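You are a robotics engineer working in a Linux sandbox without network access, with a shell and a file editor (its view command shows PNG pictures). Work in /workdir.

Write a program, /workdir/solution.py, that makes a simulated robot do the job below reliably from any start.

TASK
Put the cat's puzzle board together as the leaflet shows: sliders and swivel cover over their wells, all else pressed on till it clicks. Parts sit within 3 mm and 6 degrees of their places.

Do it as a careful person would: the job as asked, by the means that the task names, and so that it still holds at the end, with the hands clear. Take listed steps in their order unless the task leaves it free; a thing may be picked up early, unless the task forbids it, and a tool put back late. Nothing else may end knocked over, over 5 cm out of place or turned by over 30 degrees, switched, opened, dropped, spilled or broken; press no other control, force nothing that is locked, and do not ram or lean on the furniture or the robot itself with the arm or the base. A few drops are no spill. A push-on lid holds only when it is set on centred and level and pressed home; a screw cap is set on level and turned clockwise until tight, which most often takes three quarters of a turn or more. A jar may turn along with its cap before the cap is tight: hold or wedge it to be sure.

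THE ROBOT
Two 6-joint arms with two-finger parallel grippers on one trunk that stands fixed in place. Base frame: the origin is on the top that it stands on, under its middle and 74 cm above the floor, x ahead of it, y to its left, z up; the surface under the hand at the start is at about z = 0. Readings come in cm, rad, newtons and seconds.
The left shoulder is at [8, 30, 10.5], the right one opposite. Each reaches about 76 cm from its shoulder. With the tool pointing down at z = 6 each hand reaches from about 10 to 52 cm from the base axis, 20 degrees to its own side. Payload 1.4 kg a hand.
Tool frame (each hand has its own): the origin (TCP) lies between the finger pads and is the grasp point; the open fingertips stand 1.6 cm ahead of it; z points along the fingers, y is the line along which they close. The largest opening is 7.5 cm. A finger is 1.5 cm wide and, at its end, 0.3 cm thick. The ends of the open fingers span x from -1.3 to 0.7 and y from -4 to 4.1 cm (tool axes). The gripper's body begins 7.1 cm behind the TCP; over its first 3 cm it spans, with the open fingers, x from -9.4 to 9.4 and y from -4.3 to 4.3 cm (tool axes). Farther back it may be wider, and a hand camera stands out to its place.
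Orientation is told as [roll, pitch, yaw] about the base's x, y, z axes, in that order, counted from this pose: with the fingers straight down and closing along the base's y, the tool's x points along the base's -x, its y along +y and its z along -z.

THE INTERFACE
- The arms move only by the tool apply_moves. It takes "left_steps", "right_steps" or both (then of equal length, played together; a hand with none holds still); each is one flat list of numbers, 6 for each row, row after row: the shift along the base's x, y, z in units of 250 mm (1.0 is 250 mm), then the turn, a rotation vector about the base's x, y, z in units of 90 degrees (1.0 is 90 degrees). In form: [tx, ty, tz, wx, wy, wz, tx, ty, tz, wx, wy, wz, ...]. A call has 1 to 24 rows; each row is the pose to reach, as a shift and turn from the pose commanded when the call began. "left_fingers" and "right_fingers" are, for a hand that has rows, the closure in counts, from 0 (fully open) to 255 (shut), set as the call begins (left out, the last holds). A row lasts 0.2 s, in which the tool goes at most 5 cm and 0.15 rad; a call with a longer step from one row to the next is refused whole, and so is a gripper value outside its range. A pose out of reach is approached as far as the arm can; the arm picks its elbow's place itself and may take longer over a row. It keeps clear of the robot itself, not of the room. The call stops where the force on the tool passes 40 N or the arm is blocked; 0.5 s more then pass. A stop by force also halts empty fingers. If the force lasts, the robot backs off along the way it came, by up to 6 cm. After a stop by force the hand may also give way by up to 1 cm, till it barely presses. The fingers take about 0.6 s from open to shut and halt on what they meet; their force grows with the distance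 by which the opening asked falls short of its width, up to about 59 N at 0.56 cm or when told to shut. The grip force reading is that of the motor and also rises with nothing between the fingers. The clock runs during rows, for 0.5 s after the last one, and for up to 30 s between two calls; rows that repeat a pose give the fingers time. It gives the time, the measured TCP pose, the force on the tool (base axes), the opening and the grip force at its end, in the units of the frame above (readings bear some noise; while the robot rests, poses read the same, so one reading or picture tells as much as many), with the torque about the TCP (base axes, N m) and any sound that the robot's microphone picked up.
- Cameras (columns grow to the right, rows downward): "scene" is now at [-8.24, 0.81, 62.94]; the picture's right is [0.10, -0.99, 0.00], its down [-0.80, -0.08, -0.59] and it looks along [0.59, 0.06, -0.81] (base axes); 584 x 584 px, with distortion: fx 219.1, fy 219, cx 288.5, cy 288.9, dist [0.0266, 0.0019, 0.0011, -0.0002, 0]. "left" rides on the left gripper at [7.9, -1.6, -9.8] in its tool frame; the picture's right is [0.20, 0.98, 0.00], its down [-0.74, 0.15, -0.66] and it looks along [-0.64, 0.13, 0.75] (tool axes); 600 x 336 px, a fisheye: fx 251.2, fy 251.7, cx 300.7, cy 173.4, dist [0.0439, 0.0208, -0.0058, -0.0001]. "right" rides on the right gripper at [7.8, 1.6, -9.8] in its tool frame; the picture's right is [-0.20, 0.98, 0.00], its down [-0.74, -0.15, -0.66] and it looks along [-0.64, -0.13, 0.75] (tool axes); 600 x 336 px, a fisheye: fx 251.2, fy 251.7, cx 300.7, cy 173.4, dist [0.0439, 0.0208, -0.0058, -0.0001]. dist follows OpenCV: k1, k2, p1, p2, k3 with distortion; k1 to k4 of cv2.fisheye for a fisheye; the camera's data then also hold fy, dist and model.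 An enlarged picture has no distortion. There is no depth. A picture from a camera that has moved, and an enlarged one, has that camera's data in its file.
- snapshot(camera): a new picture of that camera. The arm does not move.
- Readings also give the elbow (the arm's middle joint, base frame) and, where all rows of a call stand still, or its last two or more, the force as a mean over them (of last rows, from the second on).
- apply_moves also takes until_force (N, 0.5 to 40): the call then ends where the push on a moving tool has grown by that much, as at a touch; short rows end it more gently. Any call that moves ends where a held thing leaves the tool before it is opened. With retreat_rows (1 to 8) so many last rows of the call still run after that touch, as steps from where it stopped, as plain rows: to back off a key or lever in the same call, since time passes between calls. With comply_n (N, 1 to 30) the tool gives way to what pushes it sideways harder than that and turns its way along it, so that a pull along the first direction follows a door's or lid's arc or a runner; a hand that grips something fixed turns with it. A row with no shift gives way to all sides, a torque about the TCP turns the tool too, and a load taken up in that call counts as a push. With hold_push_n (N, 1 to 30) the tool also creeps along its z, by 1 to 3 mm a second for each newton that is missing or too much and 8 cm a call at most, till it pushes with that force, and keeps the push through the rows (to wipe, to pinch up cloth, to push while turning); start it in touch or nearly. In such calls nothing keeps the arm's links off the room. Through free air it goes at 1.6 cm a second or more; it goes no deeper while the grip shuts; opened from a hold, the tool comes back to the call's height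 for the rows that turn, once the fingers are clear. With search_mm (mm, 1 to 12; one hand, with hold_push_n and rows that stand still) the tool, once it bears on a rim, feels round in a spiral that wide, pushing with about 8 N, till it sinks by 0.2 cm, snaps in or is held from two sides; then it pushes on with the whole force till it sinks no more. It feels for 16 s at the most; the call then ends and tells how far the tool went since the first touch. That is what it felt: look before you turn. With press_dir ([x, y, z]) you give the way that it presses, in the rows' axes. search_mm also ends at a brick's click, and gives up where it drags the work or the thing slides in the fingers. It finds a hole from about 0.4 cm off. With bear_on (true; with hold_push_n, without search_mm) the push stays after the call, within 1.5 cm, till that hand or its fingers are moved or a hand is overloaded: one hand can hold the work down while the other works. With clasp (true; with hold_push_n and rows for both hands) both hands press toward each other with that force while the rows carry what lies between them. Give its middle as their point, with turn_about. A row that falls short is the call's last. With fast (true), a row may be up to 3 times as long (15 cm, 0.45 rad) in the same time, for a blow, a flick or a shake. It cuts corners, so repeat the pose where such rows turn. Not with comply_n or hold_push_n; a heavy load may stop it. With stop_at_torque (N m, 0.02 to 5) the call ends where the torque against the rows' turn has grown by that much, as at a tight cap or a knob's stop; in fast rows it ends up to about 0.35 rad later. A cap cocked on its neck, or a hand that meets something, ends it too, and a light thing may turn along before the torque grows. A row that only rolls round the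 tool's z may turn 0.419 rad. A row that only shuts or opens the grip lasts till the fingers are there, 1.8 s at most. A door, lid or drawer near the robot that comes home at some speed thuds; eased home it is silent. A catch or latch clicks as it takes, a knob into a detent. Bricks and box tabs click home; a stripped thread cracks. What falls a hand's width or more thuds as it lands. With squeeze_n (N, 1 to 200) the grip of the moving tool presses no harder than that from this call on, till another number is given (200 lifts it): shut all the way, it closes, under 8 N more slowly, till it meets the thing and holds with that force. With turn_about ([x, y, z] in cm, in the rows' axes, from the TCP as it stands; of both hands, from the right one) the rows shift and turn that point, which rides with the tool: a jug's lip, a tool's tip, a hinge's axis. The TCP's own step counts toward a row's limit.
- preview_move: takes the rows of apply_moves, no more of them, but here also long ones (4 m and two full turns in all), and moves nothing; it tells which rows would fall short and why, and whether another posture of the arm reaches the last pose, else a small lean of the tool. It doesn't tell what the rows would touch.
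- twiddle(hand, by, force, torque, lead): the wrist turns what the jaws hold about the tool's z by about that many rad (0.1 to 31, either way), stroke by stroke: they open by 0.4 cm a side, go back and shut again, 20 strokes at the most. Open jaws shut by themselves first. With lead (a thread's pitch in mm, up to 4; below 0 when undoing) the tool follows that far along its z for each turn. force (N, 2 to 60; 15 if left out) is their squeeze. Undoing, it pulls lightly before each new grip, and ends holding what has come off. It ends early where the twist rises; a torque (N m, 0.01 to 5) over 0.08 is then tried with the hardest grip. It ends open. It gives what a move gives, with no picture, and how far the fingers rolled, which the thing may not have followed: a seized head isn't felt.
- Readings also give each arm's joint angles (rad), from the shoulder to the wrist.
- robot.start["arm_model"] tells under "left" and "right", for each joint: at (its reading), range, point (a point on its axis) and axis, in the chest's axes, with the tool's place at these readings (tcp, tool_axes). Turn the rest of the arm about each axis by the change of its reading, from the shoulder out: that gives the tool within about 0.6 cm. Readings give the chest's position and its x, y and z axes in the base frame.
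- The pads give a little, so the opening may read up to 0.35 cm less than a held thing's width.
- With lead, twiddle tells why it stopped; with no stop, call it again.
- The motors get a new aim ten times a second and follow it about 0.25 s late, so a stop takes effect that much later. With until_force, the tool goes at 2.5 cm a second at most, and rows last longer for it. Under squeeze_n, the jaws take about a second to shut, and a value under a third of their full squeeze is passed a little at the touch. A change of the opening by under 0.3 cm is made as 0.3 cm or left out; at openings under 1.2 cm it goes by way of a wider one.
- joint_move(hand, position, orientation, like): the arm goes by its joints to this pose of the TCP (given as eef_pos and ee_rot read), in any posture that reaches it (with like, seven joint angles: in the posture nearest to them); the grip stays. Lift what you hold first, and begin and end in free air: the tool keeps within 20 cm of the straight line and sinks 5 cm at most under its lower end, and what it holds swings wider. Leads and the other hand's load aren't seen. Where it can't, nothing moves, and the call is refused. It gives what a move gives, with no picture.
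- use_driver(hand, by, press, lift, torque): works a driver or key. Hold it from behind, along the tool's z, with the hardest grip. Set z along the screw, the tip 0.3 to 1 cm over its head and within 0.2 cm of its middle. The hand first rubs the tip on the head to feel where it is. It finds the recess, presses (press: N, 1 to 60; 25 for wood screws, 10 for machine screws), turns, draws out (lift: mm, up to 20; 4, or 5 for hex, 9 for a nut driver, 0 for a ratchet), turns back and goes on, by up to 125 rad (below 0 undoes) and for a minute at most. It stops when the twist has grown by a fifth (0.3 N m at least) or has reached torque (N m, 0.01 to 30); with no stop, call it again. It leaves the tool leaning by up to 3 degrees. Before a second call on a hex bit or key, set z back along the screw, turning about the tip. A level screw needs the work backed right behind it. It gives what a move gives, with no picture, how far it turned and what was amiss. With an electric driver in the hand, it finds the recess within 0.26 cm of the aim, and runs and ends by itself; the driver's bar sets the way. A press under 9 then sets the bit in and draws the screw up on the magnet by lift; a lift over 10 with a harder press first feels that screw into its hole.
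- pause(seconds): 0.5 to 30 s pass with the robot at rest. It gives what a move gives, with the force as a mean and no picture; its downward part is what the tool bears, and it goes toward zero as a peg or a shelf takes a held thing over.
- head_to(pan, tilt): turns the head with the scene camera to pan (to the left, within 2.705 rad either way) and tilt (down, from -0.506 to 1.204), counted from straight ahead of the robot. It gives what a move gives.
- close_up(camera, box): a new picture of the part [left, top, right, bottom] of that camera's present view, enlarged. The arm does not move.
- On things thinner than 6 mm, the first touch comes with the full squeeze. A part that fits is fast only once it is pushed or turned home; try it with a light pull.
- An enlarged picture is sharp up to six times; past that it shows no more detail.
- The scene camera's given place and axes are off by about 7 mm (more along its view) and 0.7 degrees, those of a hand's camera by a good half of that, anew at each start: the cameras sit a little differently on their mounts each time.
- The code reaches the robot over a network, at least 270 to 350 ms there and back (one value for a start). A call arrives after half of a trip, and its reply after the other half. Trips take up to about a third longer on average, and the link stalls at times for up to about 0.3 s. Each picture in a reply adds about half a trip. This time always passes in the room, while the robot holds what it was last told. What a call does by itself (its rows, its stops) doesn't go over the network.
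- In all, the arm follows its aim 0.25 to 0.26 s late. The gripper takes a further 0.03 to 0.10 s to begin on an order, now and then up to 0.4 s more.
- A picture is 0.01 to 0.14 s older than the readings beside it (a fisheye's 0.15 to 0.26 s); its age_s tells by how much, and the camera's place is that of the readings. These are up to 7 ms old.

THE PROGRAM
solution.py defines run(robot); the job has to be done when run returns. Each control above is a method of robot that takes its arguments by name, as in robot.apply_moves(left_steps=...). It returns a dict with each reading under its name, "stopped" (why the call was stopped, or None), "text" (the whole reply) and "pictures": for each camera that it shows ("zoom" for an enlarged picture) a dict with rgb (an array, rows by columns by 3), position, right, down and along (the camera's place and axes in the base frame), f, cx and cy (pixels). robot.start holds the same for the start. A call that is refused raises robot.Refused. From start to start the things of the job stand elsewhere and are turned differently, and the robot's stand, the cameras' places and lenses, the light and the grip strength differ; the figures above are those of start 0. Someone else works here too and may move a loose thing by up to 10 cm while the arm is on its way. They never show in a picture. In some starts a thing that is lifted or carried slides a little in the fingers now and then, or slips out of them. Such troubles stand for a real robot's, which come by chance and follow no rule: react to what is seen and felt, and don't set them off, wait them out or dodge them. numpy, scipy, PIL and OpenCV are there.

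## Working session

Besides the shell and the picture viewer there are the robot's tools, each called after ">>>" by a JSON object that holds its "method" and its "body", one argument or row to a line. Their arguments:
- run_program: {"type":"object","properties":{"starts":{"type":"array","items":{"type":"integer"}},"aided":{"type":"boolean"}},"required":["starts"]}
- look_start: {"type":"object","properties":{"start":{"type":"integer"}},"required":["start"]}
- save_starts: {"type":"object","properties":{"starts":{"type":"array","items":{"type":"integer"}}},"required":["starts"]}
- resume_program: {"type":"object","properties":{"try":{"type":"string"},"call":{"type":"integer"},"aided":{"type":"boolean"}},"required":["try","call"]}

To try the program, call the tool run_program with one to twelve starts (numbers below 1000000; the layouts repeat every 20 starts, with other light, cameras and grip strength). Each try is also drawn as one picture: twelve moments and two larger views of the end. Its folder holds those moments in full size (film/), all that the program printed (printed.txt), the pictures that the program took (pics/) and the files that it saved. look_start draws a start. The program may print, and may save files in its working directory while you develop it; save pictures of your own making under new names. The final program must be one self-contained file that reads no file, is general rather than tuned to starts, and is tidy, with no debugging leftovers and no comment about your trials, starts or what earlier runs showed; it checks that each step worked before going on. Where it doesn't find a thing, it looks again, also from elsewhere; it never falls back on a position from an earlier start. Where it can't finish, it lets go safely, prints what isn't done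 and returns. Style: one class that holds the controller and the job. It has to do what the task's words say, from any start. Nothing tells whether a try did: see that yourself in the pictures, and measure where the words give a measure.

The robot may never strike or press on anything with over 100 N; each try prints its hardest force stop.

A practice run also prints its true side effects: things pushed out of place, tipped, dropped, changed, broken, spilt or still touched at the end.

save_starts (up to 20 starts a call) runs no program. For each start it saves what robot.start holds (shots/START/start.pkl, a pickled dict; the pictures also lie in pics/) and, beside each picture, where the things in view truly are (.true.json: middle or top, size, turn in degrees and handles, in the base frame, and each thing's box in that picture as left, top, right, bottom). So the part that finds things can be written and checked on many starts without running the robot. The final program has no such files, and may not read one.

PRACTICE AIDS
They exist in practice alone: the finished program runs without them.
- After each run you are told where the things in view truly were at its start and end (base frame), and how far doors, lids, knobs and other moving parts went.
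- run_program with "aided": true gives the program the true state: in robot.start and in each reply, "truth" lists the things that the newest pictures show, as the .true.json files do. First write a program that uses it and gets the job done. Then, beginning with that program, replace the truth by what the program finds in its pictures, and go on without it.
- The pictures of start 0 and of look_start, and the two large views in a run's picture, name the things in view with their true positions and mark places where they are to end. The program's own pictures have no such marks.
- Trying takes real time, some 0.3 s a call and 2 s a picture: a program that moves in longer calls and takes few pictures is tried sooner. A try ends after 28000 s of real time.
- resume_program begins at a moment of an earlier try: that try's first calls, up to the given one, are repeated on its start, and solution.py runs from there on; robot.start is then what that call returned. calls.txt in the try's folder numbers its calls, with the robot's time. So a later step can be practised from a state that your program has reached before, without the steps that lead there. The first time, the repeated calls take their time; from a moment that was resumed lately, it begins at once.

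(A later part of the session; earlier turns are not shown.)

```bash
cd /workdir; ls; wc -l src/*
```

```text
PB.pkl
PF.pkl
SH.pkl
__pycache__
ba0.py
ba1.pkl
ba1.py
ba2.py
ba3.py
ba4.py
build.sh
cal0.py
cap1.py
cap2.py
cap3.py
cap4.py
cap5.py
cap6.py
cap7.py
dims.py
e1.py
e2.py
e3.py
e4.py
e5.py
ed.py
exp_head.py
fin.py
kin.py
lab.py
lg
lk.py
mont.py
o2.py
o3.py
o4.py
o5.py
o6.py
o7.py
off.py
offall.sh
pg1.py
pg2.py
pg3.py
pics
runs
rv.py
shots
sk.py
solution.py
src
start0
survey.py
sv.py
sv2.py
t1.py
t2.py
t3.py
t4.py
t5.py
t6.py
t7.py
t8.py
tr.py
train.py
v
vis0.py
x1.py
  218 src/a_geom.py
  143 src/b_shapes.py
  245 src/c_vis.py
   67 src/d_arm.py
  273 src/e_find.py
  828 src/f_job.py
   42 src/z_dev.py
 1816 total
```

```bash
cd /workdir; sed -n 1,420p src/f_job.py
```

```text
# ---------------------------------------------------------------- the controller and the job

ROW_UNITS = np.array([25, 25, 25, 90 * DEG, 90 * DEG, 90 * DEG])
PARKED, TUCKED = np.array([1.8, 0.05, 1.55, 1.42, 0, 0]), np.array([0, 0.1, 1.4, 1.2, 0, 0])
# The spread of an arm's errors: its foot's pose, its joints' zeros, its camera's pose on the hand.
ERRORS = np.r_[0.7, 0.7, 0.5, 0.012, 0.012, 0.015, np.full(6, 0.025), np.full(3, 0.35), np.full(3, 0.007)]
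HOVER, TRIES = 4.5, 12


class PuzzleJob:
    """Finds the parts, turns them upright where need be, and seats them on the base."""

    def __init__(self, robot):
        self.robot, self.steps, self.loose = robot, leaflet_steps(), []
        self.base = self.leaflet = self.scene = None
        self.boards, self.gains, self.arms, self.clicked = [], {}, [], False
        self.misses, self.fumbles = [], []
        for hand in ("left", "right"):
            self.arms.append(Record(hand=hand, build=build_of(robot.start, hand), errors=np.zeros(18), held=None,
                                    cov=np.diag(ERRORS ** 2), parked=False, calibrated=False))
        self.note(robot.start)
        for arm in self.arms:
            arm.lens = view_of(robot.start["pictures"][arm.hand])
            arm.mount = inv(forward(arm.build, arm.q)) @ arm.lens.T
            arm.bulk = np.vstack([skin(PALM, 2.4), arm.mount[:3, 3] + [1.3, 0, -1.5] + box(*[-1.5, 1.5] * 3),
                                  np.linspace([1.5, 0, -10], arm.mount[:3, 3] + [0, 0, -2], 4)])
        self.finger = skin(finger_shape(0), 1.3)

    # ---- moving

    def note(self, reply):
        for arm in self.arms:
            R = Rotation.from_euler("xyz", reply[arm.hand + "_ee_rot"]).as_matrix() @ DOWN
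            arm.q = inverse(arm.build, pose(R, reply[arm.hand + "_eef_pos"]))
            arm.opening = reply[arm.hand + "_gripper_width"]
        return reply

    def listen(self, reply):
        heard = " ".join(line for line in reply["text"].splitlines() if line.startswith("heard"))
        self.clicked |= "snap" in heard or "click" in heard
        return reply

    def tool(self, arm, errors=None):
        return flawed(arm.build, arm.errors if errors is None else errors, arm.q)

    def joints(self, arm, tools):
        return inverse(arm.build, inv(footing(arm.build, arm.errors)) @ tools) - arm.errors[6:12]

    def send(self, arm, rows, opening=None, **options):
        """Plays rows (twists from where the hand is), and sets the fingers' opening as they begin."""
        if opening is not None:
            options[arm.hand + "_fingers"] = int(np.clip(255 * (1 - opening / 7.5), 0, 255))
        options[arm.hand + "_steps"] = (np.asarray(rows) / ROW_UNITS).ravel().tolist()
        arm.parked = False
        reply = self.note(self.listen(self.robot.apply_moves(**options)))
        if arm.held and arm.opening < arm.held.width - 0.6:
            name, arm.held = arm.held.kind.name, None
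            raise RuntimeError(f"the {name} slipped out")
        return reply

    def follow(self, arm, path, opening=None):
        """Goes through joint angles, a row each; being stopped on the way is a setback."""
        path = np.vstack([path, path[-1]])
        for chunk in np.array_split(path, -(-len(path) // 22)):
            rows = twist_to(forward(arm.build, arm.q), forward(arm.build, chunk))
            steps = np.linalg.norm(np.diff(rows, axis=0, prepend=0).reshape(-1, 2, 3), axis=2)
            reply = self.send(arm, rows, opening, fast=bool((steps > [4.9, 0.148]).any()))
            if reply["stopped"]:
                raise RuntimeError(f"the {arm.hand} arm was stopped: {reply['stopped']}")

    def line(self, arm, T, pace=1.2, aim_first=False, **options):
        """Takes the tool straight to a pose, at a pace in cm a row; with aim_first, all but its height early."""
        twist = twist_to(forward(arm.build, arm.q), forward(arm.build, self.joints(arm, T)))
        count = int(min(max(np.linalg.norm(twist[:3]) / pace, np.linalg.norm(twist[3:]) / 0.08), 20)) + 1
        rows = np.outer(np.r_[np.arange(1, count + 1) / count, 1], twist)
        if aim_first and np.linalg.norm(twist[3:]) < 0.1 and np.linalg.norm(twist[:2]) < 1:
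            rows[:, [0, 1, 3, 4, 5]] = twist[[0, 1, 3, 4, 5]]
            rows = np.vstack([rows[0] * [1, 1, 0.4, 1, 1, 1], rows])
        return self.send(arm, rows, **options)

    def grip(self, arm, opening):
        self.send(arm, np.zeros((1, 6)), opening)

    def rise(self, arm, height):
        """Lifts the hand, straight up as far as the joints allow, else by the shoulder."""
        T = shift(height * Z) @ self.tool(arm)
        if self.leeway(arm, self.joints(arm, T)) < 0:
            T = flawed(arm.build, arm.errors, self.raised(arm, arm.q, height))
        self.line(arm, T)

    def raised(self, arm, q, height):
        reach = np.linalg.norm((forward(arm.build, q)[:3, 3] - arm.build.foot)[:2])
        return q - [0, min(height / reach, 0.5), 0, 0, 0, 0]

    def spaced(self, arm, corners):
        """Joint angles along the lines through the corners, a row apart and easing at each corner."""
        path, pace = [], np.array([3.0, 0.12] if arm.held else [4.2, 0.13])
        for a, b in zip(corners, corners[1:]):
            tools = forward(arm.build, np.linspace(a, b, 9))
            rate = np.linalg.norm(twist_to(tools[:-1], tools[1:]).reshape(-1, 2, 3), axis=2) / pace
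            count = int(8 * rate.max()) + 1
            marks = np.cumsum(np.r_[0.4, np.ones(count), 0.4])
            path.append(a + np.outer(marks / marks[-1], b - a))
        return np.vstack(path)

    def travel(self, arm, goal, opening=None):
        """Goes to joint angles, with the other arm out of the way."""
        self.park(self.arms[arm is self.arms[0]])
        self.route(arm, goal, opening)

    def route(self, arm, goal, opening):
        """Goes to joint angles by the first of several routes that keeps clear, else by the clearest."""
        points = self.hand_points(arm, max(arm.opening, opening or 0))
        if arm.held:
            points = np.vstack([points, apply(arm.held.T, arm.held.kind.skin[::3])])
        ends, solids, routes = np.array([arm.q, goal]), self.fixtures(arm) + self.solids(self.loose), []
        tucked = [q * [1, 0, 0, 0, 0, 1] + TUCKED for q in ends]
        for height, detour in ((0, []), (4, []), (9, []), (7, tucked)):
            lifted = [self.raised(arm, q, height) for q in ends]
            path = self.spaced(arm, [arm.q, lifted[0], *detour, lifted[1], goal] if height else ends)
            room = gap(apply(flawed(arm.build, arm.errors, path), points), solids).min(1)
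            from_end = np.minimum(np.arange(len(path)), np.arange(len(path))[::-1])
            routes.append(((room - np.minimum(0.6 + 0.5 * from_end, 2.2)).min(), path))
            if routes[-1][0] > 0:
                break
        log("travel", arm.hand, [round(r[0], 1) for r in routes], len(path))  #D
        self.follow(arm, max(routes, key=lambda route: route[0])[1], opening)

    def park(self, arm):
        if not arm.parked:
            self.route(arm, PARKED * [arm.build.side, 1, 1, 1, 1, 1], 7.5)
            arm.parked = True

    # ---- what is in the way

    def solids(self, parts):
        return [(part.kind.shape, part.T) for part in parts]

    def seated(self):
        return [(step.kind.shape, self.base @ step.end) for step in self.steps if step.done]

    def ground(self):
        return [] if self.base is None else [(BASE, self.base)] + [(BOARD, T) for T in self.boards]

    def fixtures(self, arm):
        posts = [(POST, shift(p)) for p in [np.zeros(3)] + [other.build.foot for other in self.arms]]
        return posts + self.ground() + self.seated() + ([] if self.leaflet is None else [(LEAFLET, self.leaflet)])

    def hand_points(self, arm, opening):
        return np.vstack([self.finger + np.outer(np.sign(self.finger[:, 1] + 1e-9), [0, opening / 2, 0]),
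                          self.finger[self.finger[:, 1] == 0] - [0, opening / 2, 0], arm.bulk])

    def leeway(self, arm, q):
        """How far joint angles are from the joints' limits, and the elbow from being straight."""
        low, high = arm.build.limits.T
        return np.minimum(np.minimum(q - low, high - q).min(-1), (q[..., 2] - 0.5) / 3)

    def effort(self, arm, tools, opening, loose, hover=HOVER, margin=0.25):
        """How awkward tool poses are (inf: not possible), and the poses, raised till the fingertips are clear."""
        shape, tools = tools.shape[:-2], tools.reshape(-1, 4, 4).copy()
        lean = np.arccos(np.clip(-tools[:, 2, 2], -1, 1))
        cost = np.where(lean < 66 * DEG, (lean / (45 * DEG)) ** 2, np.inf)
        for height in (hover, 0):
            k = np.flatnonzero(cost < np.inf)
            if len(k):
                q = self.joints(arm, shift(height * Z) @ tools[k])
                room = self.leeway(arm, q)
                cost[k] += np.where(room > 0.015, 50 * np.minimum(room - 0.13, 0) ** 2 + 0.04 * q[:, 5] ** 2, np.inf)
        k = np.flatnonzero(cost < np.inf)
        if len(k):
            points, fixtures = self.hand_points(arm, opening), self.fixtures(arm)
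            wanted = margin + np.minimum(0.06 * (1.6 - points[:, 2]), 0.55)
            lift = np.clip(margin - gap(apply(tools[k], points[points[:, 2] > 1.5]), fixtures, 1).min(1), 0, 0.7)
            tools[k, 2, 3] += lift
            cloud = apply(tools[k], points)
            lack = (wanted - gap(cloud, fixtures, margin + 1)).max(1)
            unsure = loose + [(FRINGE, T) for T in self.boards]
            crowding = np.maximum(wanted + 0.15 - gap(cloud, unsure, margin + 1, table=False), 0).max(1)
            cost[k] += np.where(lack > 0.12, np.inf, 0.5 * lift + np.maximum(lack + 0.4, 0) + 6 * crowding)
        return cost.reshape(shape), tools.reshape(shape + (4, 4))

    # ---- seeing

    def picture(self, camera, lens=None, points=None):
        """A view from a camera; given its whole view (lens) and points, an enlarged view of these."""
        if lens is None:
            picture = self.listen(self.robot.snapshot(camera=camera))["pictures"][camera]
        else:
            size, uv = np.array(lens.image.shape[1::-1]), pixels(lens, points)
            low, high = np.clip(uv.min(0), 0, size), np.clip(uv.max(0), 0, size)
            half = np.clip((high - low).max() / 2, 45, size.min() / 2)
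            centre = np.clip((low + high) / 2, half, size - half)
            frame = [int(edge) for edge in np.r_[centre - half, centre + half]]
            picture = self.listen(self.robot.close_up(camera=camera, box=frame))["pictures"]["zoom"]
        return Record(pic=DEV.pic, **vars(view_of(picture, self.gains.get(camera, 1.0))))  #D
        return view_of(picture, self.gains.get(camera, 1.0))

    def balance(self, camera, view, base):
        """Takes the camera's white balance from the base's top."""
        points = apply(base, grid((-15, 15), (-3, 4), 0, 1).reshape(-1, 3))
        white = np.median(sample(view.image, pixels(view, points[in_sight(view, points, ())])), 0)
        view.image *= white.mean() / white
        self.gains[camera] = self.gains.get(camera, 1.0) * white.mean() / white

    def eye(self, arm, errors=None):
        errors = arm.errors if errors is None else errors
        return self.tool(arm, errors) @ arm.mount @ moved(np.eye(4), errors[12:])

    def hand_view(self, arm, point=None, radius=0.0):
        """A view from the hand's camera, whole or enlarged round a point."""
        arm.lens.T = self.eye(arm)
        if point is None:
            view = self.picture(arm.hand)
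        else:
            view = self.picture(arm.hand, arm.lens, point + circle(radius, n=8) @ arm.lens.T[:3, :3].T)
        arm.q = inverse(arm.build, view.T @ inv(arm.mount))
        view.T, view.slack = self.eye(arm), 0.1
        return view

    def in_front(self, arm):
        """What the hand's camera has before it: the fingers, the palm and what they hold."""
        tool = self.tool(arm)
        held = [(arm.held.kind.shape, tool @ arm.held.T, 0.35)] if arm.held else []
        return [(finger_shape(arm.opening), tool, 0.12), (PALM, tool, 0.2)] + held

    def locate(self, arm, view, shape, T, cov, others, carried=False, rough=False, least=0.6):
        """Fits a thing in a hand's view, and learns from the surprise how the arm errs."""
        def appears(errors):
            place = self.tool(arm, errors) @ inv(self.tool(arm)) @ T if carried else T
            return view.T @ inv(self.eye(arm, errors)) @ place

        J = np.column_stack([twist_to(T, appears(arm.errors + step)) for step in 1e-4 * np.eye(18)]) / 1e-4
        cov = cov + J @ (arm.cov + np.diag(np.r_[np.zeros(6), np.full(6, 0.003), np.zeros(6)] ** 2)) @ J.T
        found = fit(view, shape, T, cov, others, count=260)
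        if rough or found.match < 0.8:
            second = fit(view, shape, T, cov, others, rough_fit(view, shape, T, cov, others), 0.6, 260)
            found = max(found, fit(view, shape, T, cov, others, second.T, 0.4, 260), key=lambda f: f.match)
        found.ok = found.match > least
        keep(view, [(shape, found.T)], others, (shape.colour, T, cov, found, arm.q, arm.hand, carried))  #D
        log("locate", arm.hand, shape.colour, "match %.2f share %.2f" % (found.match, found.share), "surprise", tw(T, found.T))  #D
        if found.match > 0.8:
            stiff, link = np.linalg.inv(cov), arm.cov @ J.T
            arm.errors = arm.errors + link @ stiff @ twist_to(T, found.T)
            arm.cov = arm.cov - link @ (stiff - stiff @ found.cov @ stiff) @ link.T + np.diag((0.004 * ERRORS) ** 2)
            found.T, view.T = self.eye(arm) @ inv(view.T) @ found.T, self.eye(arm)
        return found

    def base_seen(self, arm, view, hiding=(), rough=False):
        """The base's pose as the hand sees it from where it is."""
        others = self.in_front(arm) + [(*s, 0.25) for s in self.seated() + self.solids(self.loose) + list(hiding)]
        found = self.locate(arm, view, BASE, self.base, spread([0.04, 0.04, 0.01], [0.03, 0.03, 0.1]), others,
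                            rough=rough, least=0.8 if rough else 0.6)
        if not found.ok:
            raise RuntimeError("the base isn't seen where it was")
        return found.T

    def look_at(self, arm, point, heading=0.0):
        """Brings the hand's camera over a point, if it can, with its wrist turned near a heading."""
        toward = np.arctan2(*(point - arm.build.foot)[1::-1])
        spins = np.arange(-90, 91, 30) * DEG
        R = (about(Z, toward) @ about(Y, np.arange(-60, 11, 10) * DEG))[:, None] @ about(Z, spins) @ DOWN
        tools = pose(R, point - R @ [0.5, 0, 10.5])
        cost, tools = self.effort(arm, tools, 6.0, self.solids(self.loose), 0, 2.0)
        cost += (spins - heading) ** 2
        if cost.min() < np.inf:
            self.travel(arm, self.joints(arm, tools.reshape(-1, 4, 4)[cost.argmin()]), 6.0)
        return cost.min() < np.inf

    def calibrate(self, arm):
        """Learns the arm's errors from views of the base, and its camera's place from the fingers."""
        if arm.calibrated:
            return
        good = 0
        for u, v, heading in ((5, 0, 0), (9, 2, 1.2), (2, -3, -1.2), (11, -4, 0), (0, 0, 0.6), (7, 3, -0.6)):
            if good == 3 or not self.look_at(arm, apply(self.base, [[-u * arm.build.side, v, 0]])[0], heading):
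                continue
            view = self.hand_view(arm)
            if arm.hand not in self.gains:
                self.balance(arm.hand, view, self.base)
            for _ in range(2 - good):
                self.locate(arm, view, finger_shape(arm.opening, False), self.tool(arm), spread(0.03, 0.1),
                            [(solid([box(-9, 2, -9, 9, -8, -3.6)]), self.tool(arm), 0)], True, True, 0.5)
            try:
                self.balance(arm.hand, view, self.base_seen(arm, view, rough=True))
                good += 1
            except RuntimeError:
                continue
        log("errors", arm.hand, (arm.errors / ERRORS).round(1))  #D
        if good < 2:
            raise RuntimeError(f"the {arm.hand} hand doesn't find the base")
        arm.calibrated = True

    def scene_view(self, ys, xs=(8, 60)):
        view = self.picture("scene", self.scene.lens, box(*xs, *ys, 0, 5))
        view.T, view.slack = self.scene.fix @ view.T, 0.5
        return view

    def find_base(self):
        """Parks the arms and finds the base from the head's camera; at first sight it shows how that camera errs.

        Gives an enlarged view of the base, and the solids with which the arms hide things.
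        """
        for arm in self.arms:
            self.park(arm)
        hidden = [part for arm in self.arms for part in links(arm.build, arm.q) + self.in_front(arm)]
        lens = self.picture("scene")
        first, fix = self.scene is None, np.eye(4) if self.scene is None else self.scene.fix
        lens.T = fix @ lens.T
        self.scene = Record(lens=lens, fix=fix)
        T, _ = sweep(overhead(lens, hidden, BASE_TOP), "white", outline(17, 11.8), (18, 50), (-24, 24),
                     np.arange(-120, -59, 3) * DEG)
        if first:
            self.balance("scene", lens, T)
        view = self.scene_view(T[1, 3] + np.array([-22, 22]), T[0, 3] + np.array([-16, 16]))
        cov = spread(1.0, [1, 1, 3]) if first else spread([0.6, 0.6, 0.02], [0.05, 0.05, 3])
        others = hidden + [(shape, T @ inv(self.base) @ S, 0.5) for shape, S in self.seated()]
        found = fit(view, BASE, T, cov, others, rough_fit(view, BASE, T, cov, others), 0.6)
        found = fit(view, BASE, T, cov, others, found.T, 0.2)
        log("base", "match %.2f" % found.match, None if first else tw(self.base, found.T))  #D
        if found.match < 0.6:
            if first:
                self.scene, self.gains = None, {}
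                self.robot.head_to(pan=0.2 * np.sin(self.steps[0].tries), tilt=0.95)
            raise RuntimeError("the base isn't found")
        self.base = pose(about(Z, np.arctan2(found.T[1, 0], found.T[0, 0])), [*found.T[:2, 3], BASE_TOP])
        if first:
            self.scene.fix = self.base @ inv(found.T)
            lens.T, view.T = self.scene.fix @ lens.T, self.scene.fix @ view.T
        return view, hidden

    def survey(self):
        """Looks over the table from the head's camera."""
        middle, hidden = self.find_base()
        (x, y), others = self.base[:2, 3], hidden + [(BASE, self.base, 0.6)]
        self.leaflet = shift(-0.5 * X) @ sweep(overhead(self.scene.lens, others, 0), "white", [(0, 21), (0, -21)],
                                               (x + 11, 68), (y - 20, y + 20), np.arange(-12, 13, 1.5) * DEG)[0]
        sides = [self.scene_view(sorted([y + 12 * side, 62 * side])) for side in (1, -1)]
        others.append((LEAFLET, self.leaflet, 0.5))
        self.boards = [sweep(overhead(view, others, BOARD_TOP), "wood", outline(12, 10), (20, 50),
                             sorted([y + 24 * side, y + 45 * side]), np.arange(-9, 10) * DEG)[0]
                       for view, side in zip(sides, (1, -1))]
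        for view in [middle] + sides:
            self.scan(view, hidden)

    def scan(self, view, hidden):
        """Brings the list of loose parts up to date with what a view shows."""
        needed = [step.kind for step in self.steps if not step.done]
        kinds = list({kind.name: kind for kind in needed}.values())
        others = hidden + [(LEAFLET, self.leaflet, 0.3)] + [(*s, 0.4) for s in self.seated()]
        parts = [old for old in self.loose if in_sight(view, apply(old.T, old.kind.skin), others).mean() < 0.8]
        fresh = find_parts(view, kinds, others, self.ground(), self.loose)
        keep(view, self.solids(fresh), others, ("scan", [k.name for k in kinds], self.ground()))  #D
        log("scan", *[f"\n    {p.kind.name} {middle_of(p.kind.shape, p.T).round(1)} tilt {angle(p.T[:3, 2], Z) / DEG:.0f} m{p.match:.2f} sh{p.share:.2f} sc{p.score:.2f} ld{p.lead:.2f} {p.checks} {versus(self, p)}" for p in fresh])  #D
        for part in parts + fresh:
            part.trust = part.score * (0.5 + 0.5 * part.share) - 0.25 * self.missed(part.kind, part.at)
        self.loose = []
        for part in sorted(parts + fresh, key=lambda p: -p.trust):
            same = [other for other in self.loose if other.kind is part.kind]
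            if len(same) < sum(kind is part.kind for kind in needed) \
                    and all(np.linalg.norm(other.at - part.at) > 1.5 for other in same):
                self.loose.append(part)

    def of_kind(self, kind, near):
        return sorted((part for part in self.loose if part.kind is kind), key=lambda p: np.linalg.norm(p.at - near))

    def missed(self, kind, point):
        """How often a close look at a point has failed to lead to a part of a kind."""
        return sum(other is kind and np.linalg.norm(at - point) < 2 for other, at in self.misses)

    def visit(self, point, heading=0.0):
        """Brings the nearest hand's camera that can get there over a point; gives its arm."""
        for arm in sorted(self.arms, key=lambda arm: np.linalg.norm(point - arm.build.foot) + 10 * arm.parked):
            self.calibrate(arm)
            if self.look_at(arm, point, heading):
                return arm
        raise RuntimeError("a place is out of the hands' sight")

    def inspect(self, kind, point):
        """The part of a kind near a point, as a hand's camera shows it from two or three sides; or None."""
        self.misses.append((kind, point))
        for look, heading in enumerate(np.roll([1.05, -1.05, 0], 1 - self.missed(kind, point))):
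            arm = self.visit(point, heading)
            for radius in (kind.shape.radius + 5, 0):
                self.scan(self.hand_view(arm, point if radius else None, radius), self.in_front(arm))
                near = [part for part in self.of_kind(kind, point) if np.linalg.norm(part.at - point) < 3]
                if near:
                    break
            else:
                return None
            point = near[0].at
            if look and near[0].lead > 0.07:
                break
        self.misses.pop()
        return near[0]

    def search(self, kind):
        """Looks for a part that isn't on the list: from the head, then from the hands."""
        self.survey()
        for side in (1, -1):
            for x, y in ((15, 45), (30, 50), (46, 44), (46, 26), (28, 32), (18, 14), (38, 5)):
                if not self.of_kind(kind, Z):
                    arm = self.visit(np.array([x, y * side, 1.0]))
                    self.scan(self.hand_view(arm), self.in_front(arm))
        if not self.of_kind(kind, Z):
            raise RuntimeError(f"no {kind.name} is found")

    # ---- planning

    def holds(self, kind, T, loose, slants=1):
        """For each arm and hold, the effort of having a part at T, and the tool's best pose and slant for that."""
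        if not kind.order and abs(T[2, 2]) < 0.999:
            level = unit(np.cross(Z, T[:3, 2]))
            T = pose(np.c_[np.cross(level, T[:3, 2]), level, T[:3, 2]], T[:3, 3])
        grasps = (T @ kind.grasps[:, :, None] @ SLANTS[:slants]).reshape(len(kind.grasps), -1, 4, 4)
        slant = np.arange(grasps.shape[1]) % slants
        cost, tools = map(np.array, zip(*(self.effort(arm, grasps, kind.opening, loose) for arm in self.arms)))
        cost += 4.0 * (slant > 0)
        best = cost.argmin(-1)
```

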